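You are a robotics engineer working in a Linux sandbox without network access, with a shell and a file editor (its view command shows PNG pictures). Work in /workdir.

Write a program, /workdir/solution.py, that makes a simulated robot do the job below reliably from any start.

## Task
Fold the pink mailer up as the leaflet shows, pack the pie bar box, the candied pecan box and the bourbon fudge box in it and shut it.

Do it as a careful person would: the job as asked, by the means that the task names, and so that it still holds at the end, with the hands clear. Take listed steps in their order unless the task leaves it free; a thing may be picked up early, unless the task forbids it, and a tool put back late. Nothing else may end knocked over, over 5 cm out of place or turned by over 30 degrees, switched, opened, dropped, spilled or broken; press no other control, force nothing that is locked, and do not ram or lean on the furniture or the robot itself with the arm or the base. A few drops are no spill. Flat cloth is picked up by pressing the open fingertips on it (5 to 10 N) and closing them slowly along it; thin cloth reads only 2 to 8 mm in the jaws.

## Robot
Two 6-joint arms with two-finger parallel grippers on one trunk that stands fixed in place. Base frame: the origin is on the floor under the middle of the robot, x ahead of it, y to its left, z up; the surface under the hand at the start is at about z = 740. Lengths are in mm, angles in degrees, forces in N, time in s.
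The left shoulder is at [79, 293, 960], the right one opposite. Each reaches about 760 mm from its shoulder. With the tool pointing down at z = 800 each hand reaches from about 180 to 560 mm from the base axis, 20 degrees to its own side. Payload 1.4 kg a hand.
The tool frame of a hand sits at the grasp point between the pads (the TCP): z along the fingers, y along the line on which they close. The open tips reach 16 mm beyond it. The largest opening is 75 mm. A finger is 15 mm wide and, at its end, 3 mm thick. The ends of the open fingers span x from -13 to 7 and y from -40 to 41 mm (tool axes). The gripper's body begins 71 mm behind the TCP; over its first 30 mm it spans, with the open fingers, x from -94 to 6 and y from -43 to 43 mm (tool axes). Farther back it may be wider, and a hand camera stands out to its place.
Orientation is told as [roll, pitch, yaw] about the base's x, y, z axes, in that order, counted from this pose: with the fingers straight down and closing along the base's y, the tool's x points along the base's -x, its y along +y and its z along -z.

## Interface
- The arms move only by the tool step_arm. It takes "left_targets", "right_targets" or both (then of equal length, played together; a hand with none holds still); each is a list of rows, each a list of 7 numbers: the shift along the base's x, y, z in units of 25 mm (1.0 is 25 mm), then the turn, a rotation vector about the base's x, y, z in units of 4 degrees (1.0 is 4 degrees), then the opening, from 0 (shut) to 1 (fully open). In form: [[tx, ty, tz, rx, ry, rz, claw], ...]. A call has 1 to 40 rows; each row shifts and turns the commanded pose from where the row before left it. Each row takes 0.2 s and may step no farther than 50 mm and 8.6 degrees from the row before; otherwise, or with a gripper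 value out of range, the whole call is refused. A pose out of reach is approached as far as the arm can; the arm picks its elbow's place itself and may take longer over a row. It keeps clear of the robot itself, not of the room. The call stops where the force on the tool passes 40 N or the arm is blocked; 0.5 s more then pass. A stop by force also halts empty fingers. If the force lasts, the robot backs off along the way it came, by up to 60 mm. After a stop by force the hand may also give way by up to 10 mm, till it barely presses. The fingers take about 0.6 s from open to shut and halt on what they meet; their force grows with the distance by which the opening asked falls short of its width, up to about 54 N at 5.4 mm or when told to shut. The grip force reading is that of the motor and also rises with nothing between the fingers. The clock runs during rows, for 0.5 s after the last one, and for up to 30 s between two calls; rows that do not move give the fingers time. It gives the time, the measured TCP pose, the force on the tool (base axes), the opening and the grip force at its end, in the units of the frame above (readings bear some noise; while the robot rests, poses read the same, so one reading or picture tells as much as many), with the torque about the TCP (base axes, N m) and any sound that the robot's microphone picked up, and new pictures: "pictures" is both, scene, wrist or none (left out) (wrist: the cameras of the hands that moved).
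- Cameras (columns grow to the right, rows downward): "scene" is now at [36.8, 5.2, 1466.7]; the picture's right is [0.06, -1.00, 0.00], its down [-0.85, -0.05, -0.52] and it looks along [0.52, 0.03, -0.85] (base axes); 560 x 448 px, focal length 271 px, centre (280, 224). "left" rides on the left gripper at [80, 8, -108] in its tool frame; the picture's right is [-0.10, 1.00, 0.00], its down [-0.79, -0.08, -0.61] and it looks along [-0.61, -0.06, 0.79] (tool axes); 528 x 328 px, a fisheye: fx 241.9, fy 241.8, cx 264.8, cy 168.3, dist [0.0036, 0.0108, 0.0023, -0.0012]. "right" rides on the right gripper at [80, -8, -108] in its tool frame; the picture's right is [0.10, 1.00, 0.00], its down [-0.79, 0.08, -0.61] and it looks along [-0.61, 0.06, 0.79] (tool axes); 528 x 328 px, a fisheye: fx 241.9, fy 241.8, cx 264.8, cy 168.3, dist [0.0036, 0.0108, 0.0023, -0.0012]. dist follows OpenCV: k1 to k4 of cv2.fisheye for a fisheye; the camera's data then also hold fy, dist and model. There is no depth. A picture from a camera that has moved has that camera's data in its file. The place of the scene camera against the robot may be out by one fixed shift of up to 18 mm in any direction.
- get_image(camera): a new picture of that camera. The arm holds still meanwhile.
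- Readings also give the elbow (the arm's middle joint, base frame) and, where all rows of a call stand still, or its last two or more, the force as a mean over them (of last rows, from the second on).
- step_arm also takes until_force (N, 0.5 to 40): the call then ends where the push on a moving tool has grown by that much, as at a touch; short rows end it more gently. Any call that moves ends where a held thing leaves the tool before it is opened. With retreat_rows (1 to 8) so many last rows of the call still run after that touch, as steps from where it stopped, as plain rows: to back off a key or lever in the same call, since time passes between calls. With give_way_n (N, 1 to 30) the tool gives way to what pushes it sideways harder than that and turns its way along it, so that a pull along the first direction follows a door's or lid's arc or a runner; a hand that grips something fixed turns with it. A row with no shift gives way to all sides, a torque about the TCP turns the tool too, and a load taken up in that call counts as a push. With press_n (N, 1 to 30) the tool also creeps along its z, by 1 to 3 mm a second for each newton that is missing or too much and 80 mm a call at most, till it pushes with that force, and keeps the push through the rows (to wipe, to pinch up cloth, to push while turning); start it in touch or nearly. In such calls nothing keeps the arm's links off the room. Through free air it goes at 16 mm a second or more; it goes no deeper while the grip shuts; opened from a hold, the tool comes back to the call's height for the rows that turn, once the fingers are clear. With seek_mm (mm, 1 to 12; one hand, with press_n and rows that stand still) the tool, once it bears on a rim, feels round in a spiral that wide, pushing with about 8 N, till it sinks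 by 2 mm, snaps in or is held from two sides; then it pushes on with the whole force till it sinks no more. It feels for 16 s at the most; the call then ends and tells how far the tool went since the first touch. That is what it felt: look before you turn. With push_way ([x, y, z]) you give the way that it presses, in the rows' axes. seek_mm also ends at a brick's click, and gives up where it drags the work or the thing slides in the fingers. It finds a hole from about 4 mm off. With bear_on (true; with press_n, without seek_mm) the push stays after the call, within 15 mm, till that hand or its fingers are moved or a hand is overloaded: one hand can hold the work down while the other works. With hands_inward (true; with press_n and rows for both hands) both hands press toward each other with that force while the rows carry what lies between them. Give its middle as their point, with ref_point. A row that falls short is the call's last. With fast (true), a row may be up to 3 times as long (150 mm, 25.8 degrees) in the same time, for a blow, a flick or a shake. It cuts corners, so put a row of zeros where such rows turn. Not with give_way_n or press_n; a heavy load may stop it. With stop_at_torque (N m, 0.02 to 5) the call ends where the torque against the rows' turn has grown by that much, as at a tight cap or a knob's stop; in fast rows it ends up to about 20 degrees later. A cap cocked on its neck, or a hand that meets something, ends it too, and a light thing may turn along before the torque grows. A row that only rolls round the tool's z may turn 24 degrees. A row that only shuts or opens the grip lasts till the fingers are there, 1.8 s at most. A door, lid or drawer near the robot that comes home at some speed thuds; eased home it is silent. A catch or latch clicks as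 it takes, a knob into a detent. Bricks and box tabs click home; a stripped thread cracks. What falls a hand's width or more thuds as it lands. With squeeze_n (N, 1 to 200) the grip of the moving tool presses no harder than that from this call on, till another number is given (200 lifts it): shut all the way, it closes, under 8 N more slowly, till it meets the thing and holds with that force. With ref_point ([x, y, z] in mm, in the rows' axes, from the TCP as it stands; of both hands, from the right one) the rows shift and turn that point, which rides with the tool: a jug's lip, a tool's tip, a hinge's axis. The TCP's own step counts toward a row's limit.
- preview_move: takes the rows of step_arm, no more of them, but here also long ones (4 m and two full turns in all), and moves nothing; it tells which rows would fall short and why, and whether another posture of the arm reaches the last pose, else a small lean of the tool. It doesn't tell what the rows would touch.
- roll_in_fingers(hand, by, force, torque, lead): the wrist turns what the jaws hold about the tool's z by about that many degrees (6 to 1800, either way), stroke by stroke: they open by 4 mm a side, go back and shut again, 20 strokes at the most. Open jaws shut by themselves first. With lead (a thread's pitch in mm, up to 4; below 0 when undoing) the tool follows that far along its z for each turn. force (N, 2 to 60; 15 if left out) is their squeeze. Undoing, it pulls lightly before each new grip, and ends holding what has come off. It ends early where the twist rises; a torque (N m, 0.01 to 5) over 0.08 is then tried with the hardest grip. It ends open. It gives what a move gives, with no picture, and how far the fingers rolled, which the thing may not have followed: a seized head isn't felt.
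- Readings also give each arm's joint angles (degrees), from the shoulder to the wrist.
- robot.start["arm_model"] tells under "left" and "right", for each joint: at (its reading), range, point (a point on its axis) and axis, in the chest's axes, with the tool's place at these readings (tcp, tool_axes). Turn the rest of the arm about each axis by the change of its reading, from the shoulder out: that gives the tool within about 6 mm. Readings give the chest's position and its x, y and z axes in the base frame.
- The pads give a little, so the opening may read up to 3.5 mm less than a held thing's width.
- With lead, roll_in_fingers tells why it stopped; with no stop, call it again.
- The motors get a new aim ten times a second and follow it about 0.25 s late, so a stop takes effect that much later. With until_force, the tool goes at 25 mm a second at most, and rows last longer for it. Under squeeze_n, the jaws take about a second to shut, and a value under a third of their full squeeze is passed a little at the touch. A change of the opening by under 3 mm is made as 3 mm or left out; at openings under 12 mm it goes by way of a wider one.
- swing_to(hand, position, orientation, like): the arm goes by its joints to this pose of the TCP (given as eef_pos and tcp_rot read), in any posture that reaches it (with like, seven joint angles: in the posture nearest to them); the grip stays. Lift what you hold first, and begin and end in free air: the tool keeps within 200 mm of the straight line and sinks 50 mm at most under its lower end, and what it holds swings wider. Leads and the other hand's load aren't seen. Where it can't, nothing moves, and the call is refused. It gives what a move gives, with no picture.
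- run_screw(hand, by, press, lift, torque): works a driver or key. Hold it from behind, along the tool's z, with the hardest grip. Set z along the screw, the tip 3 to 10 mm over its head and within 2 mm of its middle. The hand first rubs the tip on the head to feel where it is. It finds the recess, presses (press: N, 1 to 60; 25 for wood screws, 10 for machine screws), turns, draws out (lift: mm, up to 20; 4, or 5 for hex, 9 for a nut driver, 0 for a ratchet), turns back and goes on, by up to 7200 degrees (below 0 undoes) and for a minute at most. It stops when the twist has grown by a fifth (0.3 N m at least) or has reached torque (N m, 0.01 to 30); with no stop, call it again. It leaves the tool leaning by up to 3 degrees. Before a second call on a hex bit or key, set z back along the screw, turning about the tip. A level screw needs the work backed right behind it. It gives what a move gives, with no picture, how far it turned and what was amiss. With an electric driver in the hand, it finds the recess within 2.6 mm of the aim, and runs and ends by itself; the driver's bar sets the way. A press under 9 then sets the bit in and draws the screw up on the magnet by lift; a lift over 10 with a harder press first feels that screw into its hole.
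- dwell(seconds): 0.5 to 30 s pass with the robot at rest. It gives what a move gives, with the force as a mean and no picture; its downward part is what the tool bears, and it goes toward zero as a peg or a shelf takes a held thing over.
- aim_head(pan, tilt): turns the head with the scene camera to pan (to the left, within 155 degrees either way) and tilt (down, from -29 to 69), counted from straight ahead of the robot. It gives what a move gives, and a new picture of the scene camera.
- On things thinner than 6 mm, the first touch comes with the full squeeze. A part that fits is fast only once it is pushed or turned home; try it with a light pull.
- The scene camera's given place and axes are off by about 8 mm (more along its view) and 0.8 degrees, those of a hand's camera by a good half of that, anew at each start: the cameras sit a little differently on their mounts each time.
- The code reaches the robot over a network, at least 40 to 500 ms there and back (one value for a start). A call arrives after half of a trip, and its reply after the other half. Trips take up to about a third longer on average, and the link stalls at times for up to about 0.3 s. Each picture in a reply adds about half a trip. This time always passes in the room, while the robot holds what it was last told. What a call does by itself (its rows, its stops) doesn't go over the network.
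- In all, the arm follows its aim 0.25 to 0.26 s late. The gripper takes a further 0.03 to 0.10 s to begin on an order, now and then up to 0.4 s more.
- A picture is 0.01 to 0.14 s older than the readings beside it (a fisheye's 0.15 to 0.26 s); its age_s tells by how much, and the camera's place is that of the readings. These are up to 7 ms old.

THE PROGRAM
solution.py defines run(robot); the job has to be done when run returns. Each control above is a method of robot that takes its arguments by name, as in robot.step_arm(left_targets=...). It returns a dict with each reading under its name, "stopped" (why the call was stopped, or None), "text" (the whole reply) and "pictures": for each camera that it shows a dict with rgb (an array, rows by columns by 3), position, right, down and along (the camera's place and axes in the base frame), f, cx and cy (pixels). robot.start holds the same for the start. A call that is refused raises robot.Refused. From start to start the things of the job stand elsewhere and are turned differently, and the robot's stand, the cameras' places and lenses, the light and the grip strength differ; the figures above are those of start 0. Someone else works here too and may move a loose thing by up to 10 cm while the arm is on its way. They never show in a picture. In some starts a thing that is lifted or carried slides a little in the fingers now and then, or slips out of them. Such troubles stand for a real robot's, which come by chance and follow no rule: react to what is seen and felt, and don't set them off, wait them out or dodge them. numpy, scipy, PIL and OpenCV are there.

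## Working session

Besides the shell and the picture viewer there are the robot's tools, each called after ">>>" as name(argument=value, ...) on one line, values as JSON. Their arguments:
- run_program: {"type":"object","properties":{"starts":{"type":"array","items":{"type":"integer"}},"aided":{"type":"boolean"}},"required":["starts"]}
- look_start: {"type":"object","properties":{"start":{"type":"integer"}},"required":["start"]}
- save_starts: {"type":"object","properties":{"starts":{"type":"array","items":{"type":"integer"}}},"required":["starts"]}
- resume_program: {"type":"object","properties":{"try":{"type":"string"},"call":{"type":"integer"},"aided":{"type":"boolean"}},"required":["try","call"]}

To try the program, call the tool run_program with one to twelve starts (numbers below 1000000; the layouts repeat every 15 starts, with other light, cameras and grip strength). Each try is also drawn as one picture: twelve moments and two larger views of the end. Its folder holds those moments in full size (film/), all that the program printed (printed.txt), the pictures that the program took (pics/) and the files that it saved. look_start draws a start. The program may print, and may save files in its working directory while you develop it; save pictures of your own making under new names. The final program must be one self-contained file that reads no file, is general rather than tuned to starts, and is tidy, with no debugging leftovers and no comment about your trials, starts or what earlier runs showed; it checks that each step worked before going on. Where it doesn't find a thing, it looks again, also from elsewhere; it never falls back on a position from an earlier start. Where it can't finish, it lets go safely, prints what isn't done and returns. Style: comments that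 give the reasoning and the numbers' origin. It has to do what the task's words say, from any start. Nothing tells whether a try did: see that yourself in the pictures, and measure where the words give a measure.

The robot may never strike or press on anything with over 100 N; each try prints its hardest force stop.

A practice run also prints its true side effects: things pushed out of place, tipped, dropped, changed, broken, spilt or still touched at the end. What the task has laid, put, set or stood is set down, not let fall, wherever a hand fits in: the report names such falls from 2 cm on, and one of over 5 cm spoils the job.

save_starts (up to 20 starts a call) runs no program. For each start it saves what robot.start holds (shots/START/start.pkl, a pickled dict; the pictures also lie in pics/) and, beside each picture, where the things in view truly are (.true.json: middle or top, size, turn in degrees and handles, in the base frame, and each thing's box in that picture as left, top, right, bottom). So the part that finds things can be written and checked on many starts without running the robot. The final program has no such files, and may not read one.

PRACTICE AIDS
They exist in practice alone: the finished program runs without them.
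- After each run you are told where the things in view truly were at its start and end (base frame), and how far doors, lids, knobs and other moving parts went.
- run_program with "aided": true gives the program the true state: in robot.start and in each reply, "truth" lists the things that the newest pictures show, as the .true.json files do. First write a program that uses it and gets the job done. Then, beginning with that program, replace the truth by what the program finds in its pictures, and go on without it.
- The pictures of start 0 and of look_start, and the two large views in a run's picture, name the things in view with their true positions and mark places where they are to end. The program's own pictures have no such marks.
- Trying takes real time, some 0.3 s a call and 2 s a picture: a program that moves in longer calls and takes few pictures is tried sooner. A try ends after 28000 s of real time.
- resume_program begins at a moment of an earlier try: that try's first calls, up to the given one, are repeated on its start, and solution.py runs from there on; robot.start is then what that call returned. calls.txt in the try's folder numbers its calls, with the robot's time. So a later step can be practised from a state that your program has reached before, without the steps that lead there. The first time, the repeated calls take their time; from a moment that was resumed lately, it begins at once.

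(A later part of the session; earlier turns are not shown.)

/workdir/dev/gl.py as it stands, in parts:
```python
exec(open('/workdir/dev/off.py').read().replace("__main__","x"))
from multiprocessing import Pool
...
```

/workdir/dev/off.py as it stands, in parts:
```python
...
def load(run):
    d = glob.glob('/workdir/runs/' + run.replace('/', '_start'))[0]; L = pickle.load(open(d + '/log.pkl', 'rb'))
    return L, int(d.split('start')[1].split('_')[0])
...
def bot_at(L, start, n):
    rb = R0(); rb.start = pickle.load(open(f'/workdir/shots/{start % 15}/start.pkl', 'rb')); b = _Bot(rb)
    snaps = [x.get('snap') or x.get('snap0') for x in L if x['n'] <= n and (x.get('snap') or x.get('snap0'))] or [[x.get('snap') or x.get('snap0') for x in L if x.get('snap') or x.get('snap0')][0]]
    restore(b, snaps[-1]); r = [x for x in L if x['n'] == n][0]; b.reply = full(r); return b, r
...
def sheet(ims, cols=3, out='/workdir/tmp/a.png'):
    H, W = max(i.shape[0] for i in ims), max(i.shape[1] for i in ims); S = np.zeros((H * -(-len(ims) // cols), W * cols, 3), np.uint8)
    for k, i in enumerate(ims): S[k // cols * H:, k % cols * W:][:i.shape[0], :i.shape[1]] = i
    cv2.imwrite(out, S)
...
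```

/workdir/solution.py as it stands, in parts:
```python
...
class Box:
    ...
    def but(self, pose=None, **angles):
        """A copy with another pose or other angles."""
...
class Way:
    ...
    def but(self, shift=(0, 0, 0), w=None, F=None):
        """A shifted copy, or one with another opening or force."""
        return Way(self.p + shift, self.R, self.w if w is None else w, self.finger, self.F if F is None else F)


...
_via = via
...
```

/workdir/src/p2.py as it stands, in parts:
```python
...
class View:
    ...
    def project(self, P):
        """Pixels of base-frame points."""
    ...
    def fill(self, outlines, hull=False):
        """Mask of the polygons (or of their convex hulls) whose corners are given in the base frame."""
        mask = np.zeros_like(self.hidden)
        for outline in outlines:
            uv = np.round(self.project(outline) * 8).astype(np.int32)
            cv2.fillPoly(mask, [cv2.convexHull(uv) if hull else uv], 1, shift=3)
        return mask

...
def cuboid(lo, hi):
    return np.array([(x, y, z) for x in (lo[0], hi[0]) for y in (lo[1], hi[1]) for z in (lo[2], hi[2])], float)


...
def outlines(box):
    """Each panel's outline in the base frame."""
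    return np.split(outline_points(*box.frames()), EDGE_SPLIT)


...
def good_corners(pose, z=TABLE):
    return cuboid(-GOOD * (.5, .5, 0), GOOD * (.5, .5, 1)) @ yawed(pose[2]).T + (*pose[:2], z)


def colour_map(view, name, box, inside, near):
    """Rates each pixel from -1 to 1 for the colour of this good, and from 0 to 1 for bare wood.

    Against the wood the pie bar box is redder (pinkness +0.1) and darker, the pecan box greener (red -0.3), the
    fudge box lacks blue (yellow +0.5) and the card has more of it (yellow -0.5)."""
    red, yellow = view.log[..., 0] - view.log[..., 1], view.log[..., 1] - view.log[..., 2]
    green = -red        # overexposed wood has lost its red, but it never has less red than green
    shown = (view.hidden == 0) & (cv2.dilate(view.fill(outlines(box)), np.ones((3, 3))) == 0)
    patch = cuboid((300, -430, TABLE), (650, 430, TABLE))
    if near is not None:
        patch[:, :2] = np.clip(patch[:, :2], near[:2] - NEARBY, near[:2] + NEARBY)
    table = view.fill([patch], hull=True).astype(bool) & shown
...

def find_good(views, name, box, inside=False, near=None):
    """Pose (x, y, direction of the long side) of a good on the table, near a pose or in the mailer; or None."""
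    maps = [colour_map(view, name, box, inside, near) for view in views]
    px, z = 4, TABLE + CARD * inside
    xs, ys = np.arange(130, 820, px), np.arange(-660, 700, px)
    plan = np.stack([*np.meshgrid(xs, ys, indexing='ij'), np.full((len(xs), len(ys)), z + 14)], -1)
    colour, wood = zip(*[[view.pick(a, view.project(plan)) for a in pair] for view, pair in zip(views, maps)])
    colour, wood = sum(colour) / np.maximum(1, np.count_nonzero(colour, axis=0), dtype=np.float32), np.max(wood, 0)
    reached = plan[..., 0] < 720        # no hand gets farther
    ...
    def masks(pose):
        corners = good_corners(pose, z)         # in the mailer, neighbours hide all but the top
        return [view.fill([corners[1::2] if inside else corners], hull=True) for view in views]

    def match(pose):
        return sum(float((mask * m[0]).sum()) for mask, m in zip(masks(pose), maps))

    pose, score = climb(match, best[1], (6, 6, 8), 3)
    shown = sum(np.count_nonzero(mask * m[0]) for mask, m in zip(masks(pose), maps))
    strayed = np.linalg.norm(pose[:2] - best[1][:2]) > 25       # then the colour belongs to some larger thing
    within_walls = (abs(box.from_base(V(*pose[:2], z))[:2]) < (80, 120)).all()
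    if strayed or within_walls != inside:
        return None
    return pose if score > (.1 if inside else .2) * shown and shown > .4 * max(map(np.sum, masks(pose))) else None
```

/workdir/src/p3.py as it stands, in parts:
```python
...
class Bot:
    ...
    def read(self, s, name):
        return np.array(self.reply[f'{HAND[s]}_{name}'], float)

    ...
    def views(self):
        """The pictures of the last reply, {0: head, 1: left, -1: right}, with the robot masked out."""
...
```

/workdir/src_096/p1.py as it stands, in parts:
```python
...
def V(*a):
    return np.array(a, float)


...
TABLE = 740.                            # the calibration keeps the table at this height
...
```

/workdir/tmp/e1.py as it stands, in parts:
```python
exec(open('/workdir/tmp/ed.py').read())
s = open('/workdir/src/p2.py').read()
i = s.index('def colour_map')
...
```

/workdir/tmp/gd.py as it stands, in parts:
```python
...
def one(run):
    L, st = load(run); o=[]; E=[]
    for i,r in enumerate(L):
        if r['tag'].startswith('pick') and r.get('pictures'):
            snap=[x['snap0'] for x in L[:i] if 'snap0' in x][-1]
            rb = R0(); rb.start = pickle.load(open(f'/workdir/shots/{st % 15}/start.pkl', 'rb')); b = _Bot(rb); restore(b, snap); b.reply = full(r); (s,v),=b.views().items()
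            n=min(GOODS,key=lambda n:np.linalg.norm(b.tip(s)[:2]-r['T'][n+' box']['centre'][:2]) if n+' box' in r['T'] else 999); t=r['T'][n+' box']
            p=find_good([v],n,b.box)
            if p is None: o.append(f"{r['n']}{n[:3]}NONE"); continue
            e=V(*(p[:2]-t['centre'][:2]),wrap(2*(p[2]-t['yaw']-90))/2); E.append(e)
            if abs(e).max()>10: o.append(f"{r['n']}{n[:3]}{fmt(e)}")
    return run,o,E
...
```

View /workdir/tmp/a.png

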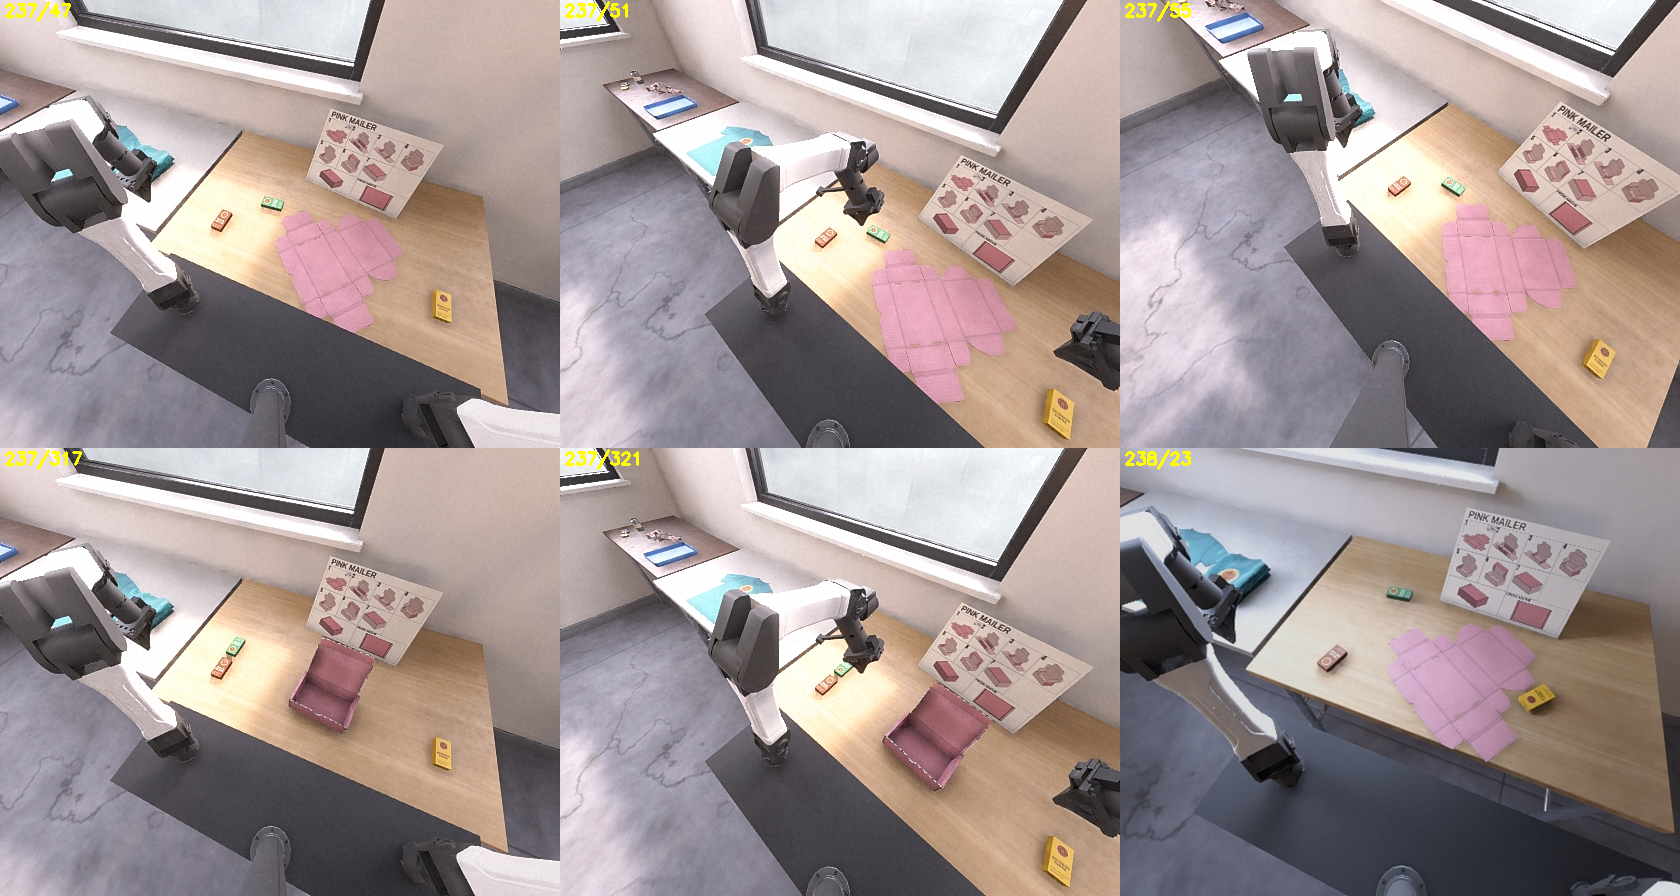

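```bash
cd /workdir && cat dev/gl.py dev/ge.py; cat > tmp/t5.py <<'E'
exec(open('/workdir/dev/off.py').read())
src=open('/workdir/src/p2.py').read(); src=src[src.index('def find_good'):]
src=src.replace("    if strayed or within_walls != inside:","    print('best',best,'pose',pose,'score',score,'shown',shown,max(map(np.sum, masks(pose))),strayed); global DB; DB=(colour,wood,maps)\n    if strayed or within_walls != inside:")
exec(src)
L,st=load('098/237'); ims=[]
for calls in ((47,48,49),(51,52,53),(317,318,319),(321,322,323)):
    vs=[]
    for n in calls:
        b,r=bot_at(L,st,n); vs.append(b.views()[0])
    print(r['T']['pie bar box']['centre'], find_good(vs,'pie bar',b.box))
    c,w,m=DB
    ims.append(cv2.resize(np.dstack([w*120,(c<0)*-c*60,np.clip(c,0,1)*255])[::-1,::-1].astype(np.uint8),None,fx=2,fy=2,interpolation=0))
sheet(ims,2)
E
python3 tmp/t5.py
```

```text
exec(open('/workdir/dev/off.py').read().replace("__main__","x"))
from multiprocessing import Pool
def mkviews(c):
    out = []
    for s, pic, p, R, hid in c['views']:
        rgb = cv2.imdecode(pic['rgb'], 1)[..., ::-1]; v = View({**pic, 'rgb': rgb}, p, R); v.hidden = cv2.imdecode(hid, 0); v.hide([]) if 0 else None; v.rgb = rgb; out.append(v)
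    return out
def cases():
    for f in sorted(glob.glob('/workdir/tmp/gs/*.pkl')): yield from pickle.load(open(f, 'rb'))
def truth(c):
    return {n: V(*(p[:2] + c['gauge'][:2]), yaw) for n, (p, yaw, tilt) in c['T'].items() if abs(p[2] - 750) < 1.5 and tilt < 5}
def boxof(c): b = Box(); b.state = c['box']; return b
def target(c):
    T = truth(c); n = min(T, key=lambda n: np.linalg.norm(T[n][:2] - c['tip'][:2]), default=None)
    return n if n and np.linalg.norm(T[n][:2] - c['tip'][:2]) < 130 else None
# ge.py : evaluates find_good on the labelled set
exec(open('/workdir/dev/gl.py').read())
if len(sys.argv) > 1: exec(open(sys.argv[1]).read())
import inspect
def one(f):
    out = []
    for c in pickle.load(open(f, 'rb')):
        if c['kind'] == 'head' and c['run'] < '09': continue
        vs = mkviews(c); T = truth(c); b = boxof(c)
        for n in (GOODS if c['kind'] == 'head' else [target(c)]):
            if n is None or len(sys.argv) > 2 and n[:3] != sys.argv[2]: continue
            G.pop('dbg', 0)
            kw = dict(near=c['tip']) if c['kind'] == 'wrist' and 'near' in inspect.signature(find_good).parameters else {}
            p = find_good(vs, n, b, **kw)
            if n not in T: e = None if p is None else V(999, 999, 0)
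            else: e = V(np.nan, np.nan, np.nan) if p is None else V(*(p[:2] - T[n][:2]), wrap(2 * (p[2] - T[n][2])) / 2)
            out.append((c['run'], c['n'], c['kind'], n, e, p, T.get(n), G.get('dbg')))
    return out
cv2.setNumThreads(1); t = time.time()
R = sum(Pool(2).map(one, sorted(glob.glob('/workdir/tmp/gs/*.pkl')), 1), []); pickle.dump(R, open('/workdir/tmp/ge.pkl', 'wb'))
for kind in ('head', 'wrist'):
    for n in GOODS:
        E = np.array([r[4] for r in R if r[2] == kind and r[3] == n and r[6] is not None])
        if not len(E): continue
        ok = np.linalg.norm(E[:, :2], axis=1) < 25
        print(kind, n, len(E), 'missed', np.isnan(E[:, 0]).sum(), 'wrong', (~ok).sum() - np.isnan(E[:, 0]).sum(), 'p50/p95/max', np.percentile(abs(E[ok]), [50, 95, 100], axis=0).round(1).tolist(), 'absent', sum(r[2] == kind and r[3] == n and r[6] is None for r in R))
exec(open("/workdir/dev/gp.py").read()); R = []
for r in R:
    if r[4] is not None and not (np.linalg.norm(r[4][:2]) < 10 and abs(r[4][2]) < 10) and (k := k + 1) < 40: print(*r[:4], 'None' if r[5] is None else fmt(r[5]), 'T', None if r[6] is None else fmt(r[6]), r[7] if r[7] is not None else '')
print(f'{time.time() - t:.0f}s')
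best (np.float32(2.2325745), (np.int64(374), np.int64(404), 168)) pose [380.  409.2 180. ] score 153.2374153137207 shown 1335 604 False
[379.0, 409.0, 750.0] None
best (np.float32(2.3664563), (np.int64(374), np.int64(404), 168)) pose [380. 404. 176.] score 358.54672622680664 shown 1916 1207 False
[379.0, 409.0, 750.0] None
best (np.float32(2.3575072), (np.int64(382), np.int64(404), 0)) pose [383.5 410.8   1. ] score 170.67091751098633 shown 1350 610 False
[379.0, 409.0, 750.0] None
best (np.float32(2.4431949), (np.int64(382), np.int64(404), 0)) pose [384.2 404.    0. ] score 312.55224609375 shown 1881 1188 False
[379.0, 409.0, 750.0] None
```

```bash
cd /workdir && cat > tmp/t6.py <<'E'
exec(open('/workdir/dev/off.py').read())
L,st=load('098/237'); ims=[]
for n in (47,51,317,321):
    b,r=bot_at(L,st,n); view=b.views()[0]; box=b.box
    red, yellow = view.log[..., 0] - view.log[..., 1], view.log[..., 1] - view.log[..., 2]
    shown = (view.hidden == 0) & (cv2.dilate(view.fill(outlines(box)), np.ones((3, 3))) == 0)
    table = view.fill([cuboid((300, -430, TABLE), (650, 430, TABLE))], hull=True).astype(bool) & shown
    r0,y0=np.median(red[table]),np.median(yellow[table])
    m=view.fill([good_corners(V(382,406,0))],hull=True); inner=cv2.erode(m,np.ones((3,3)))>0; ring=(cv2.dilate(m,np.ones((15,15)))>0)&(cv2.dilate(m,np.ones((7,7)))==0)
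    print(n,'wood',r0.round(2),y0.round(2),'pie red',np.percentile(red[inner]-r0,[10,50,90]).round(2).tolist(),'yel',np.percentile(yellow[inner]-y0,[10,50,90]).round(2).tolist(),'ring',np.median(red[ring]-r0).round(2),np.median(yellow[ring]-y0).round(2), 'r-y',np.percentile((red-yellow)[inner]-r0+y0,[10,50,90]).round(2).tolist())
    u=view.project(V(382,406,750)).astype(int); rgb=b.reply['pictures']['scene']['rgb']
    ims.append(cv2.resize(np.ascontiguousarray(rgb[u[1]-30:u[1]+30,u[0]-30:u[0]+30,::-1]),None,fx=6,fy=6,interpolation=0))
sheet(ims,4)
E
python3 tmp/t6.py; ls tmp/gs | wc -l; ls dev; cat dev/gp.py
```

```text
47 wood 0.18 0.16 pie red [-0.03, 0.12, 0.29] yel [-0.03, 0.03, 0.17] ring -0.16 -0.03 r-y [-0.07, 0.07, 0.18]
51 wood 0.18 0.17 pie red [-0.08, 0.06, 0.23] yel [-0.04, 0.01, 0.13] ring -0.17 -0.07 r-y [-0.1, 0.04, 0.17]
317 wood 0.18 0.17 pie red [-0.04, 0.12, 0.31] yel [-0.03, 0.03, 0.17] ring -0.16 -0.02 r-y [-0.05, 0.07, 0.19]
321 wood 0.18 0.17 pie red [-0.09, 0.04, 0.22] yel [-0.05, 0.01, 0.12] ring -0.17 -0.06 r-y [-0.11, 0.04, 0.17]
56
ana.py
cal.py
core.py
dry.py
dry2.py
e1.py
e10.py
e11.py
e12.py
e13.py
e14.py
e15.py
e16.py
e17.py
e18.py
e19.py
e2.py
e20.py
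e21.py
e22.py
e23.py
e24.py
e25.py
e26.py
e27.py
e28.py
e29.py
e3.py
e30.py
e31.py
e32.py
e33.py
e34.py
e35.py
e36.py
e37.py
e38.py
e4.py
e5.py
e6.py
e7.py
e8.py
e9.py
ev.py
fit0.py
gc.py
ge.py
gl.py
gp.py
gq.py
gs.py
gset.py
gv.py
ing.py
kin.py
lib0.py
off.py
ops.py
pics.py
res.py
rw.py
scn.py
see.py
sheet.py
srch.py
st.py
import pickle, numpy as np
f=lambda v: None if v is None else ','.join(f'{x:.0f}' for x in v)
for r in pickle.load(open('/workdir/tmp/ge.pkl','rb')):
    if r[4] is not None and not (np.linalg.norm(r[4][:2]) < 25 and abs(r[4][2]) < 9): print(*r[:4], f(r[5]), 'T', f(r[6]), r[7] if r[7] is not None else '')
RR = pickle.load(open('/workdir/tmp/ge.pkl','rb'))
for kind in ('head', 'wrist'):
    for n in ('pie bar', 'candied pecan', 'bourbon fudge'):
        Q = [r for r in RR if r[2] == kind and r[3] == n and r[7] and r[6] is not None and np.linalg.norm(r[4][:2]) < 25]; A = np.array([r[7] for r in Q])
        if not len(A): continue
        print(kind, n, 'best', np.percentile(A[:, 0], [0, 5, 50]).round(2), 'second', np.percentile(A[:, 1], [50, 95, 100]).round(2), 'share', np.percentile(A[:, 4], [0, 5, 50]).round(2), 'worst', *[(Q[k][0], Q[k][1], Q[k][7][:4]) for k in np.argsort(A[:, 0] - A[:, 1])[:2]])
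        B = np.array([r[7] for r in RR if r[2] == kind and r[3] == n and r[7] and r[6] is None])
        if len(B): print('   absent best', np.percentile(B[:, 0], [50, 95, 100]).round(2), 'share', np.percentile(B[:, 4], [50, 95, 100]).round(2))
```

```bash
cd /workdir && cat dev/gset.py; ls tmp/gs | tr '\n' ' '; nproc; cat dev/gq.py | head -30
```

```text
# gset.py RUN/START ... : labelled views of the goods -> tmp/gs/*.pkl
exec(open('/workdir/dev/off.py').read().replace("__main__","x"))
import os
os.makedirs('/workdir/tmp/gs', exist_ok=True)
for run in sys.argv[1:]:
    out = f"/workdir/tmp/gs/{run.replace('/', '_')}.pkl"
    if os.path.exists(out): continue
    try: L, st = load(run)
    except Exception as e: continue
    if not any(x.get('snap') or x.get('snap0') for x in L): continue
    C = []; grp = []
    for r in L:
        tag = r['tag'].split(':')[0]
        if not r.get('pictures') or tag not in ('locate_goods', 'pick') or 'truth' not in r: continue
        try: b, _ = bot_at(L, st, r['n'])
        except Exception as e: print(run, e); break
        vs = [(s, r['pictures'][HAND.get(s, 'scene')], v.p, v.R, cv2.imencode('.png', v.hidden)[1]) for s, v in b.views().items()]
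        T = {n: (V(*t['centre']), t['yaw'] + 90, t['tilt']) for t in r['truth'] for n in GOODS if t['name'] == n + ' box'}
        if tag == 'pick': C.append(dict(run=run, n=r['n'], kind='wrist', views=vs, T=T, box=b.box.state, gauge=G['gauge'], tip=b.tip(vs[0][0])))
        else:
            grp.append((vs[0], T))
            if len(grp) == 3:
                C.append(dict(run=run, n=r['n'], kind='head', views=[g[0] for g in grp], T={**grp[0][1], **grp[1][1], **grp[2][1]}, box=b.box.state, gauge=G['gauge'])); grp = []
    pickle.dump(C, open(out, 'wb')); print(run, len(C), end='; ')
082_10.pkl 082_13.pkl 082_14.pkl 082_2.pkl 082_5.pkl 082_7.pkl 083_1.pkl 083_11.pkl 083_12.pkl 083_17.pkl 083_20.pkl 083_24.pkl 083_29.pkl 083_3.pkl 083_6.pkl 083_8.pkl 084_11.pkl 084_12.pkl 084_17.pkl 084_19.pkl 084_3.pkl 084_6.pkl 085_12.pkl 086_11.pkl 087_15.pkl 087_18.pkl 087_26.pkl 087_27.pkl 087_28.pkl 087_32.pkl 087_34.pkl 087_35.pkl 087_39.pkl 087_44.pkl 091_107.pkl 091_108.pkl 091_116.pkl 091_128.pkl 091_207.pkl 091_208.pkl 091_211.pkl 091_212.pkl 091_213.pkl 091_214.pkl 092_202.pkl 092_207.pkl 092_208.pkl 092_211.pkl 092_215.pkl 092_216.pkl 092_217.pkl 092_218.pkl 092_219.pkl 092_220.pkl 092_221.pkl 092_222.pkl 2
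import pickle, numpy as np, cv2
D = pickle.load(open('/workdir/tmp/gs.pkl', 'rb')); ch = lambda l: np.array([l[0] - l[1], l[1] - l[2], l[1]])
S = np.full((2, 3, 500, 500, 3), 255, np.uint8); col = {'pie bar': (0, 0, 220), 'candied pecan': (0, 160, 0), 'bourbon fudge': (0, 180, 220)}
def at(x, y, k=250): return int(250 + x * 300), int(300 - y * k)
for im in S.reshape(-1, 500, 500, 3):
    for t in np.arange(-1.2, 1.3, .2): c = (0, 0, 0) if abs(t) < .01 else (215,) * 3; cv2.line(im, at(t, -2), at(t, 2), c); cv2.line(im, at(-2, t), at(2, t), c)
for run, k, kind, n, px, loc, glo in D:
    g = ch(np.median(px, 0))
    for j, ref in enumerate((np.array([0, 0, 5.]), ch(glo), ch(loc))):
        for d, c, r in ((g - ref, col[n], 2),) + (((ch(loc) - ref, (90, 90, 90), 1),) if j < 2 else ()):
            for i in (0, 1):
                if '222' in run: cv2.drawMarker(S[i, j], at(d[0], d[1 + i]), c, 1, 9)
                else: cv2.circle(S[i, j], at(d[0], d[1 + i]), r, c, -1 if kind == 'head' else 1)
for j, t in enumerate(('abs', 'global', 'local')):
    for i, u in enumerate(('red/yellow', 'red/G')): cv2.putText(S[i, j], t + ' ' + u, (5, 20), 0, .6, (0, 0, 0))
cv2.imwrite('/workdir/tmp/a.png', np.vstack([np.hstack(r) for r in S]))
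```

```bash
cd /workdir && grep -n "==\|FAILED\|  ! " runs/098_start239/trace.txt | cut -c1-200 | head -50
```

```text
39:  ! 36 lower:1017 stopped in row 8 (right hand): the force on the tool changed by as much as was asked; the commanded 
49:== 42 park['bourbon fudge'] M[513,-52,99]  | m0.99 e[0,0,0]
53:  ! 45 drag:1119 stopped in row 21 (left hand): the force on the tool changed by as much as was asked; the commanded 
54:  FAILED 45 drag[] FAILED stopped in row 21 (left hand): the force on the tool changed by as muc
66:== 54 drag[] FAILED M[501,-42,150]  | m0.97 e[-1,-0,0]
70:  ! 57 drag:1119 stopped in row 17 (right hand): the force on the tool changed by as much as was asked; the commanded
71:  FAILED 57 drag[] FAILED stopped in row 17 (right hand): the force on the tool changed by as mu
82:== 65 drag[] FAILED M[476,-12,-178]  | m0.96 e[-1,-1,-0]
86:  ! 68 drag:1119 stopped in row 23 (left hand): the force on the tool changed by as much as was asked; the commanded 
87:  FAILED 68 drag[] FAILED stopped in row 23 (left hand): the force on the tool changed by as muc
103:== 77 drag[] FAILED M[440,26,-119]  | m0.97 e[-2,-2,1]
107:  ! 80 drag:1119 stopped in row 13 (left hand): the force on the tool changed by as much as was asked; the commanded 
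108:  FAILED 80 drag[] FAILED stopped in row 13 (left hand): the force on the tool changed by as muc
120:== 89 drag[] FAILED M[422,25,-97]  | m0.97 e[-2,-3,-0]
128:== 94 drag[] M[420,21,-92]  | m0.97 e[-2,-2,1]
143:== 106 prise_lid M[418,26,-91] li6 | m0.96 e[-3,-4,0]
160:== 120 crease_tuck M[417,26,-91] li6 tu55 | m0.95 e[-3,-4,1]
173:== 130 crease_front M[417,27,-90] fr16 li7 tu54 | m0.94 e[-3,-3,0]
191:== 145 raise_walls M[419,27,-91] fr95 ba91 tu43 Lfe-37 Lbe-29 Rfe-37 Rbe-29 | m0.95 e[-2,-3,0]
202:== 153 carry[] M[407,-23,-31] fr95 ba91 tu55 Lfe-37 Lbe-29 Rfe-37 Rbe-29 | m0.93 e[0,-2,-0] tu-13
213:== 161 carry[] M[443,-9,-2] fr95 ba91 tu55 Lfe-37 Lbe-29 Rfe-37 Rbe-29 | m0.93 e[-1,-1,-0]
227:== 172 fold_ear[1, -1] M[453,-17,-6] fr95 ba91 tu55 Lfe88 Lbe-29 Rfe-38 Rbe-29 | m0.93 e[-1,-3,1]
239:== 181 fold_ear[1, 1] M[455,-15,-6] fr95 ba91 tu55 Lfe88 Lbe-29 Rfe-37 Rbe-29 | m0.93 e[-1,-3,1]
251:== 190 fold_ear[1, 1] M[456,-15,-6] fr95 ba91 tu55 Lfe88 Lbe-29 Rfe-37 Rbe-29 | m0.93 e[-2,-3,1]
263:== 199 fold_ear[1, 1] M[457,-14,-6] fr95 ba91 tu55 Lfe88 Lbe-29 Rfe-37 Rbe-29 | m0.93 e[-1,-2,1]
275:== 208 fold_ear[1, 1] M[457,-14,-6] fr95 ba91 tu55 Lfe88 Lbe-29 Rfe-37 Rbe-29 | m0.92 e[-1,-3,0]
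288:== 218 fold_ear[1, 1] M[458,-13,-6] fr95 ba91 tu55 Lfe88 Lbe-29 Rfe-37 Rbe-29 | m0.93 e[-1,-3,1]
300:== 227 fold_ear[1, 1] M[460,-13,-6] fr95 ba91 tu55 Lfe88 Lbe-29 Rfe-37 Rbe-29 | m0.93 e[-1,-2,1]
```

```bash
cd /workdir && sed -n 213,252p runs/098_start239/trace.txt | cut -c1-200; cat dev/cal.py | head -40
```

```text
== 161 carry[] M[443,-9,-2] fr95 ba91 tu55 Lfe-37 Lbe-29 Rfe-37 Rbe-29 | m0.93 e[-1,-1,-0]
162 seize:1134 r[-53,-112,99]F[0,-0,2]w40
163 seize:1135 r[-59,-51,46]F[-1,-1,1]w40
164 seize:1136 r[-59,-51,46]F[-0,0,2]w2
165 hold_front:1244 r[-71,-54,42]F[-2,-0,12]w2
166 fold_ear:1400 l[-123,134,12]F[1,1,1]w0
167 fold_ear:1402 l[-40,63,22]F[3,0,-1]w0
168 fold_ear:1405 l[1,200,108]F[-0,-1,-2]w0
169 leave_front:1248 r[-62,-56,46]F[2,0,-2]w2
170 let_go:1144 r[-69,-117,97]F[3,1,-2]w40
171 survey:876 l[-79,254,218]F[2,1,0]w0 r[-31,-254,220]F[-0,0,1]w0 M[453,-17,-6] Lfe88 Rfe-38 Rbe-29
171 scan M[441,-9,-5] fr84 Lfe85
171 scan M[441,-9,-5] fr84 Lfe85
172 survey:884
== 172 fold_ear[1, -1] M[453,-17,-6] fr95 ba91 tu55 Lfe88 Lbe-29 Rfe-38 Rbe-29 | m0.93 e[-1,-3,1]
173 hold_floor:1226 r[-12,-21,60]F[-2,-2,2]w0
174 hold:1205 r[5,-22,25]F[-3,-1,2]w0
175 hold:1206 r[4,-22,6]F[-3,-2,7]w0
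176 hold:1208 r[0,-25,2]F[1,0,17]w0
177 fold_ear:1400 l[118,140,15]F[-9,0,2]w0
178 fold_ear:1402 l[50,61,25]F[-2,1,0]w0
179 fold_ear:1405 l[0,200,108]F[-1,-1,-2]w0
180 leave_floor:1233 r[-42,-150,160]F[3,2,-1]w0
181 survey:876 l[-80,252,220]F[3,1,0]w0 r[-35,-254,220]F[-3,1,-1]w0 M[455,-15,-6] Lfe88 Rfe-37 Rbe-29
181 scan M[442,-6,-4] ba84 Lbe-30
181 scan M[442,-6,-4] ba84 Lbe-30
== 181 fold_ear[1, 1] M[455,-15,-6] fr95 ba91 tu55 Lfe88 Lbe-29 Rfe-37 Rbe-29 | m0.93 e[-1,-3,1]
182 hold_floor:1226 r[-9,-19,61]F[-3,-2,0]w0
183 hold:1205 r[7,-20,26]F[-3,-1,1]w0
184 hold:1206 r[4,-22,6]F[-3,-3,7]w0
185 hold:1208 r[-1,-24,2]F[-1,-2,17]w0
186 fold_ear:1400 l[118,139,16]F[-8,1,2]w0
187 fold_ear:1402 l[51,61,27]F[-2,1,2]w0
188 fold_ear:1405 l[2,202,111]F[-5,-3,0]w0
189 leave_floor:1233 r[-43,-148,160]F[2,1,-1]w0
190 survey:876 l[-80,252,221]F[-0,1,-1]w0 r[-36,-256,220]F[0,-0,-1]w0 M[456,-15,-6] Lfe88 Rfe-37 Rbe-29
190 scan M[442,-6,-4] fr84 ba84 tu42 Lfe87 Lbe-30 Rfe-38 Rbe-29
190 scan M[442,-6,-4] fr84 ba84 tu42 Lfe87 Lbe-30 Rfe-38 Rbe-29
== 190 fold_ear[1, 1] M[456,-15,-6] fr95 ba91 tu55 Lfe88 Lbe-29 Rfe-37 Rbe-29 | m0.93 e[-2,-3,1]
191 hold_floor:1226 r[-10,-20,62]F[-3,-2,2]w0
# cal.py RUN/START ... : replay the calibration from a log
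exec(open('/workdir/dev/off.py').read().replace("__main__","x"))
from multiprocessing import Pool
class Replay:
    class Refused(Exception): pass
    def __init__(s, L, st): s.L = iter(L); s.start = pickle.load(open(f'/workdir/shots/{st % 15}/start.pkl', 'rb'))
    def step_arm(s, **k): return full(next(s.L))
    aim_head = step_arm
_fe = fit_edges; REC = []
def fit_edges(views, box, spread, play, reaches):
    r = _fe(views, box, spread, play, reaches)
    if play[0] == 15: REC.append((reaches[0], views[0], box, r[1]))
    return r
def one(run):
    L, st = load(run); b = _Bot(Replay(L, st)); REC.clear(); ok = 'ok'
    try: calibrate(b, 7)
    except Failed as e: ok = str(e)
    return run, ok, [[r[3] for r in REC if r[0] == k] for k in (14, 6)], b.arm[1].offsets, b.arm[-1].offsets, b.mount
def rep(r):
    run, ok, m, l, rr, mo = r; print(run, ok, 'L', l, 'R', rr)
    for x in m: print('   head', f'{x[0]:.2f}', 'L', ' '.join(f'{v * 100:3.0f}' for v in x[1::2]), ' R', ' '.join(f'{v * 100:3.0f}' for v in x[2::2]))
if sys.argv[0].endswith('cal.py'):
    cv2.setNumThreads(1)
    for r in Pool(2).map(one, sys.argv[1:]): rep(r)
```

```bash
cd /workdir && (OMP_NUM_THREADS=1 python3 dev/gset.py $(ls runs | grep '^098' | sed 's/_start/\//') > tmp/gset.out 2>&1 &); for s in 235 236 241; do grep -A11 -m1 "fold_ear\[1, -1\]" runs/098_start$s/trace.txt | cut -c1-170; done
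```

```text
== 138 fold_ear[1, -1] M[443,-5,-2] fr95 ba91 tu53 Lfe88 Lbe-27 Rfe-38 Rbe-27 | m0.96 e[0,-1,0]
139 hold_floor:1226 r[-13,-21,61]F[-3,-1,1]w0
140 hold:1205 r[4,-22,26]F[-2,-1,2]w0
141 hold:1206 r[4,-22,7]F[-2,-2,7]w0
142 hold:1208 r[0,-25,3]F[1,-0,15]w0
143 fold_ear:1400 l[116,136,19]F[-7,-0,2]w0
144 fold_ear:1402 l[48,59,26]F[-4,1,1]w0
145 fold_ear:1405 l[-0,198,109]F[-0,-1,-2]w0
146 leave_floor:1233 r[-43,-150,161]F[3,1,-0]w0
147 survey:876 l[-63,255,219]F[-0,-1,-1]w0 r[-40,-254,221]F[-3,1,-2]w0 M[445,-3,-2] Lfe88 Rfe-38 Rbe-27
147 scan M[440,-5,-2] ba77 Lbe89
147 scan M[438,-5,-2] ba77 Lbe89
== 122 fold_ear[1, -1] M[443,0,-1] fr96 ba91 tu46 Lfe89 Lbe-26 Rfe-38 Rbe-26 | m0.96 e[-3,1,0]
123 hold_floor:1226 r[-13,-21,59]F[-3,-1,1]w0
124 hold:1205 r[4,-23,24]F[-3,-1,2]w0
125 hold:1206 r[5,-22,7]F[-3,-3,11]w0
126 hold:1208 r[0,-25,3]F[-1,-1,19]w0
127 fold_ear:1400 l[115,139,17]F[-6,-1,2]w0
128 fold_ear:1402 l[48,60,26]F[-3,1,2]w0
129 fold_ear:1405 l[-1,200,107]F[-0,0,-2]w0
130 leave_floor:1233 r[-45,-151,158]F[2,1,-1]w0
131 survey:876 l[-69,256,220]F[3,1,2]w0 r[-51,-255,218]F[-2,1,-0]w0 M[447,4,-1] Lfe89 Lbe81 Rfe-38 Rbe-26
131 scan M[444,-3,-2] ba77 Lbe85
131 scan M[442,-3,-2] ba77 Lbe85
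== 124 fold_ear[1, -1] M[447,-13,-4] fr95 ba88 tu43 Lfe88 Lbe-19 Rfe-38 Rbe-19 | m0.96 e[1,1,1]
125 hold_floor:1226 r[-12,-20,61]F[-3,-2,1]w0
126 hold:1205 r[5,-22,27]F[-2,-2,1]w0
127 hold:1206 r[4,-24,6]F[-1,0,4]w0
128 hold:1208 r[0,-27,3]F[2,3,10]w0
129 fold_ear:1400 l[112,142,16]F[-5,1,2]w0
130 fold_ear:1402 l[50,60,25]F[1,-1,1]w0
131 fold_ear:1405 l[2,200,109]F[-3,-1,-0]w0
132 leave_floor:1233 r[-44,-150,163]F[1,1,1]w0
133 survey:876 l[-65,263,220]F[-1,-0,-0]w0 r[-40,-245,222]F[-3,0,-0]w0 M[447,-13,-3] Lfe88 Rfe-38 Rbe-19
133 scan M[443,-10,-3] ba77 Lbe89
133 scan M[443,-10,-3] ba77 Lbe89
```

```bash
cd /workdir && ./mk "CHEAT=False; FILM=('fold_ear',); FILM_CAMS='both'; SPLIT=('fold_ear',); STOP=lambda b: b.tries['fold_ear',1,1]>=1" 098/239 172 && grep -n "" runs/098_start239/calls.txt | sed -n 170,176p | cut -c1-120; OMP_NUM_THREADS=1 python3 dev/cal.py 098/239 098/235
```

```text
170:170 519.8 s step_arm
171:171 523.4 s step_arm
172:172 526.4 s swing_to
173:173 530.9 s step_arm
174:174 532.1 s step_arm
175:175 533.7 s step_arm
176:176 536.0 s step_arm
098/239 ok L [-2.5  0.2  0.8  3.8 -2.3  0.4] R [ 0.6 -0.4  1.1  0.5 -1.3  2.2]
   head 0.99 L  97  96  23  91  98  92  93  97  94  93  96  37  R  97  96  89  88  88  88  98  95  87  98  98  88
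   head 0.99 L  97  96  89  93  97  94  97  96  96  90  97  93  R  96  94  88  83  93  91  99  94  84  98  98  87
098/235 ok L [0.1 0.1 0.3 0.8 0.3 3.5] R [-0.1 -0.2  0.4  1.7  0.2 -0.9]
   head 0.97 L  95  96  92  88  94  96  96  94  96  91  93  98  R  96  99  91  90  86  95  99  92  96  94  96  96
   head 0.98 L  96  95  92  91  92  96  96  93  93  91  93  96  R  97  98  91  90  89  93  99  93  97  94  96  95
```

>>> resume_program(try="098_start239", call=172, aided=true)

```text
start 239: the program ran to its end; ended at 580 s after 18 calls; force stops 0; side effects: none; picture: runs/099_start239/film.png
truly, at the start (base frame, mm): pink mailer middle [513.0, -52.0, 741.0], turned 9.0 degrees; pie bar box middle [312.0, 320.0, 750.0], turned 22.0 degrees; pink mailer inside top [513.0, -48.0, 743.0], turned 9.0 degrees; candied pecan box middle [497.0, 393.0, 750.0], turned -5.0 degrees; bourbon fudge box middle [377.0, -222.0, 750.0], turned 52.0 degrees; pink mailer left inner wall middle [312.0, -83.0, 741.0], turned to 0.0 degrees (shut 90.0, open 0.0); pink mailer left wall top middle [346.0, -78.0, 741.0], turned to 0.0 degrees (shut 90.0, open 0.0); pink mailer left lid wing middle [370.0, 119.0, 741.0], turned to 0.0 degrees (shut 90.0, open 0.0); pink mailer left outer wall middle [380.0, -72.0, 741.0], turned to 0.0 degrees (shut 90.0, open 0.0); pink mailer left front ear middle [401.0, -164.0, 741.0], turned to -0.0 degrees (shut 90.0, open 0.0); pink mailer tuck flap middle [471.0, 225.0, 741.0], turned to -0.0 degrees (shut 90.0, open 0.0); pink mailer left back ear middle [372.0, 22.0, 741.0], turned to 0.0 degrees (shut 90.0, open 0.0); pink mailer lid middle [485.0, 136.0, 741.0], turned to 0.0 degrees (shut 90.0, open 0.0); pink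 mailer back wall middle [499.0, 43.0, 741.0], turned to -0.0 degrees (shut 90.0, open 0.0); pink mailer front wall middle [528.0, -146.0, 741.0], turned to 0.0 degrees (shut 90.0, open 0.0); pink mailer right lid wing middle [599.0, 155.0, 741.0], turned to 0.0 degrees (shut 90.0, open 0.0)
truly, at the end (base frame, mm): pink mailer middle [454.0, -16.0, 741.0], turned -96.0 degrees; pie bar box middle [372.0, 406.0, 750.0], turned 88.0 degrees; pink mailer inside top [458.0, -16.0, 743.0], turned -96.0 degrees; candied pecan box middle [497.0, 393.0, 750.0], turned -5.0 degrees; bourbon fudge box middle [382.0, -425.0, 750.0], turned 89.0 degrees; pink mailer right lid wing middle [523.0, -139.0, 867.0], turned to -1.2 degrees (shut 90.0, open 0.0); pink mailer left lid wing middle [546.0, 91.0, 867.0], turned to -1.2 degrees (shut 90.0, open 0.0); pink mailer right inner wall middle [434.0, -219.0, 742.0], turned to -0.0 degrees (shut 90.0, open 0.0); pink mailer left inner wall middle [474.0, 187.0, 742.0], turned to 0.1 degrees (shut 90.0, open 0.0); pink mailer right front ear middle [357.0, -130.0, 769.0], turned to -37.4 degrees (shut 90.0, open 0.0); pink mailer right wall top middle [438.0, -185.0, 742.0], turned to 0.2 degrees (shut 90.0, open 0.0); pink mailer left front ear middle [425.0, 88.0, 775.0], turned to 88.3 degrees (shut 90.0, open 0.0); pink mailer left wall top middle [471.0, 153.0, 742.0], turned to -0.1 degrees (shut 90.0, open 0.0); pink mailer right outer wall middle [441.0, -150.0, 742.0], turned to 0.2 degrees (shut 90.0, open 0.0); pink mailer right back ear middle [523.0, -148.0, 770.0], turned to -28.8 degrees (shut 90.0, open 0.0); pink mailer left outer wall middle [468.0, 118.0, 742.0], turned to 0.0 degrees (shut 90.0, open 0.0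)
truly, parts that move: pink mailer left inner wall turns from 90 (shut) to 0 (open) degrees: 0 at the start, 0 to 0.1 on the way, 0.1 at the end; pink mailer left wall top turns from 90 (shut) to 0 (open) degrees: 0 at the start, -0.1 to 0 on the way, -0.1 at the end; pink mailer left lid wing turns from 90 (shut) to 0 (open) degrees: 0 at the start, -6.1 to 0.3 on the way, -1.2 at the end; pink mailer left outer wall turns from 90 (shut) to 0 (open) degrees: 0 at the start, -0.1 to 0.9 on the way, 0 at the end; pink mailer left front ear turns from 90 (shut) to 0 (open) degrees: -0 at the start, -68.1 to 165.8 on the way, 88.3 at the end; pink mailer tuck flap turns from 90 (shut) to 0 (open) degrees: -0 at the start, -0 to 108.5 on the way, 53.9 at the end; pink mailer left back ear turns from 90 (shut) to 0 (open) degrees: 0 at the start, -60.7 to 0.2 on the way, -29.3 at the end; pink mailer lid turns from 90 (shut) to 0 (open) degrees: 0 at the start, -21 to 29 on the way, -1.9 at the end
```

```bash
cd /workdir && cat runs/099_start239/trace.txt | cut -c1-150; cat > tmp/t7.py <<'E'
exec(open('/workdir/dev/off.py').read())
L,st=load('099/239'); ims=[]
R=[r for r in L if r['tag'].startswith('fold_ear') and r['pictures']]
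for r in R[:3]:
    for c in ('scene','left','right'):
        if c in r['pictures']:
            im=cv2.imdecode(r['pictures'][c]['rgb'],1)
            if c=='scene': im=cv2.resize(im[140:304,130:394],None,fx=2,fy=2,interpolation=cv2.INTER_CUBIC)
            cv2.putText(im,f"{r['n']}",(4,16),0,.55,(0,255,255),2); ims.append(im)
sheet(ims,2)
E
python3 tmp/t7.py
```

```text
173 survey:876 l[-79,253,218]F[2,-0,1]w0 r[-34,-253,220]F[3,-1,2]w0 M[453,-17,-6] Lfe88 Rfe-38 Rbe-29
173 scan M[440,-8,-4] fr83 ba84 tu45 Lfe89 Lbe-29 Rfe-38 Rbe-23
173 scan M[440,-8,-4] fr83 ba84 tu45 Lfe89 Lbe-29 Rfe-38 Rbe-23
== 173  M[453,-17,-6] Lfe88 Rfe-38 Rbe-29 | m0.90 e[-2,-2,1]
174 hold_floor:1226 r[-12,-19,58]F[-4,-2,2]w0
175 hold:1205 r[6,-21,25]F[-3,-2,2]w0
176 hold:1206 r[4,-22,6]F[-2,-1,6]w0
177 hold:1208 r[1,-25,3]F[2,1,13]w0
178 fold_ear:1400 l[120,138,14]F[-8,0,2]w0
179 fold_ear:1402 l[83,133,12]F[6,0,-1]w0 M[455,-16,-6] fr82 ba84 Lfe88 Lbe-39 Rfe-37 Rbe-29
180 fold_ear:1402 l[44,140,13]F[4,-0,-2]w0 M[455,-16,-6] fr82 ba84 Lfe88 Lbe-29 Rfe-37 Rbe-29
181 fold_ear:1402 l[31,133,15]F[4,1,-2]w0 M[455,-16,-6] fr82 ba84 Lfe88 Lbe-29 Rfe-37 Rbe-29
182 fold_ear:1402 l[20,121,16]F[3,0,-2]w0 M[455,-16,-6] fr82 ba84 Lfe88 Lbe-29 Rfe-37 Rbe-29
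183 fold_ear:1402 l[15,107,17]F[3,0,-2]w0 M[455,-16,-6] fr82 ba84 Lfe88 Lbe-29 Rfe-37 Rbe-29
184 fold_ear:1402 l[16,93,17]F[2,0,-2]w0 M[455,-16,-6] fr82 ba84 Lfe88 Lbe-29 Rfe-37 Rbe-29
185 fold_ear:1402 l[20,80,18]F[3,-0,-2]w0 M[455,-16,-6] fr82 ba84 Lfe88 Lbe-29 Rfe-37 Rbe-29
186 fold_ear:1402 l[31,67,22]F[2,-0,-2]w0 M[455,-16,-6] fr82 ba84 Lfe88 Lbe-29 Rfe-37 Rbe-29
187 fold_ear:1402 l[48,57,26]F[-2,0,2]w0 M[455,-16,-6] fr82 ba84 Lfe88 Lbe-29 Rfe-37 Rbe-29
188 fold_ear:1405 l[3,201,110]F[-4,-2,1]w0
189 leave_floor:1233 r[-43,-149,159]F[2,2,-0]w0
190 survey:876 l[-78,253,220]F[3,1,-0]w0 r[-34,-255,220]F[-3,1,-2]w0 M[454,-16,-6] Lfe88 Rfe-37 Rbe-29
190 scan M[442,-7,-4] ba84 Lbe-30
190 scan M[442,-7,-4] ba84 Lbe-30
== 190 fold_ear[1, 1] M[454,-16,-6] fr82 ba84 Lfe88 Lbe-29 Rfe-37 Rbe-29 | m0.92 e[-1,-2,1]
```

View /workdir/tmp/a.png

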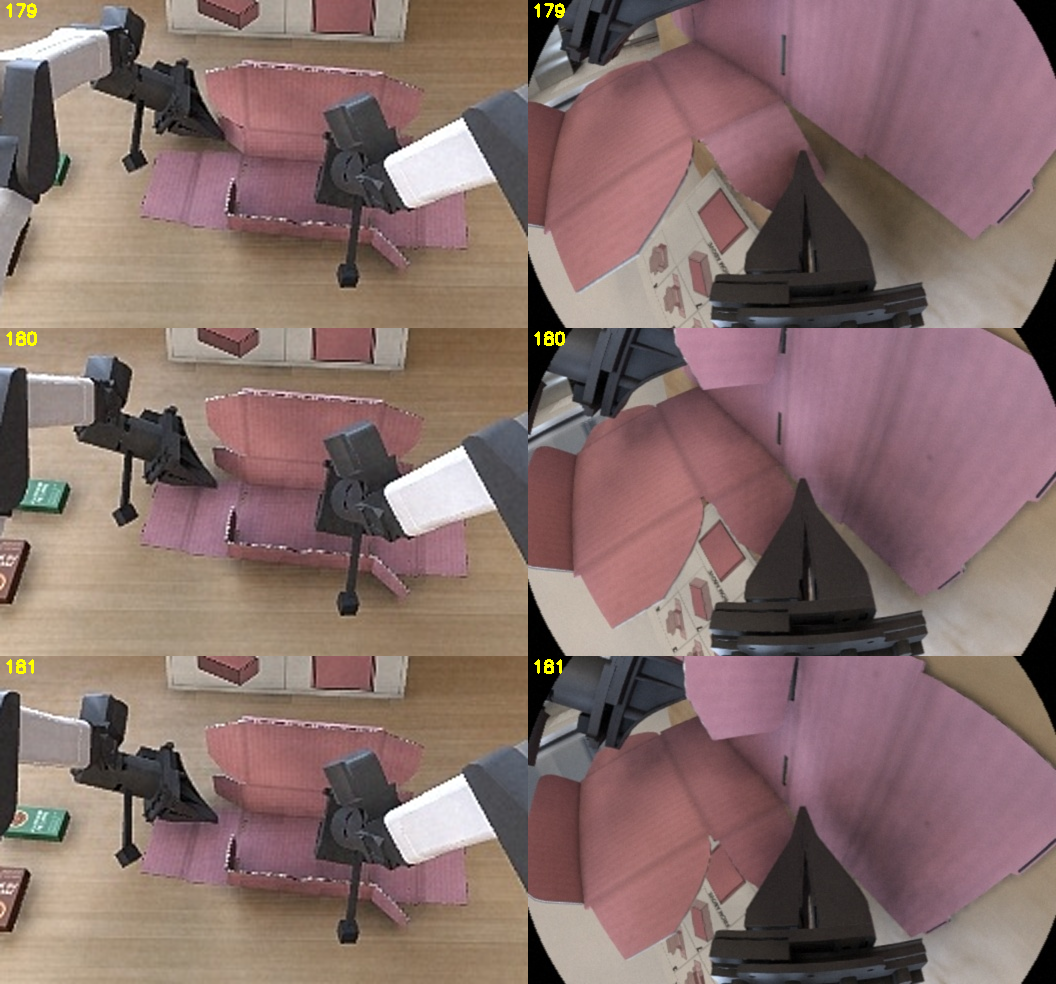

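```bash
cd /workdir && ./mk "CHEAT=False; FILM=('fold_ear',); FILM_CAMS='both'; SPLIT=('fold_ear',); STOP=lambda b: b.tries['fold_ear',1,1]>=1" 098/239 172 && cat >> solution.py <<'E'
def via(bot, s, *ways, **o):
    if sys._getframe(1).f_code.co_name == 'fold_ear':
        if 'hold' in o: raise SystemExit
        a, b = ways[-2:]
        a0 = ways[-3]
        ways = [*ways[:-2]] + [a0.but((a.p - a0.p) * t) for t in (.6, 1)] + [a.but((b.p - a.p) * t) for t in (.33, .66, 1)]
        return all([_via(bot, s, w, hold=1) for w in ways])
    return _via(bot, s, *ways, **o)
E
```

```text
(no output)
```

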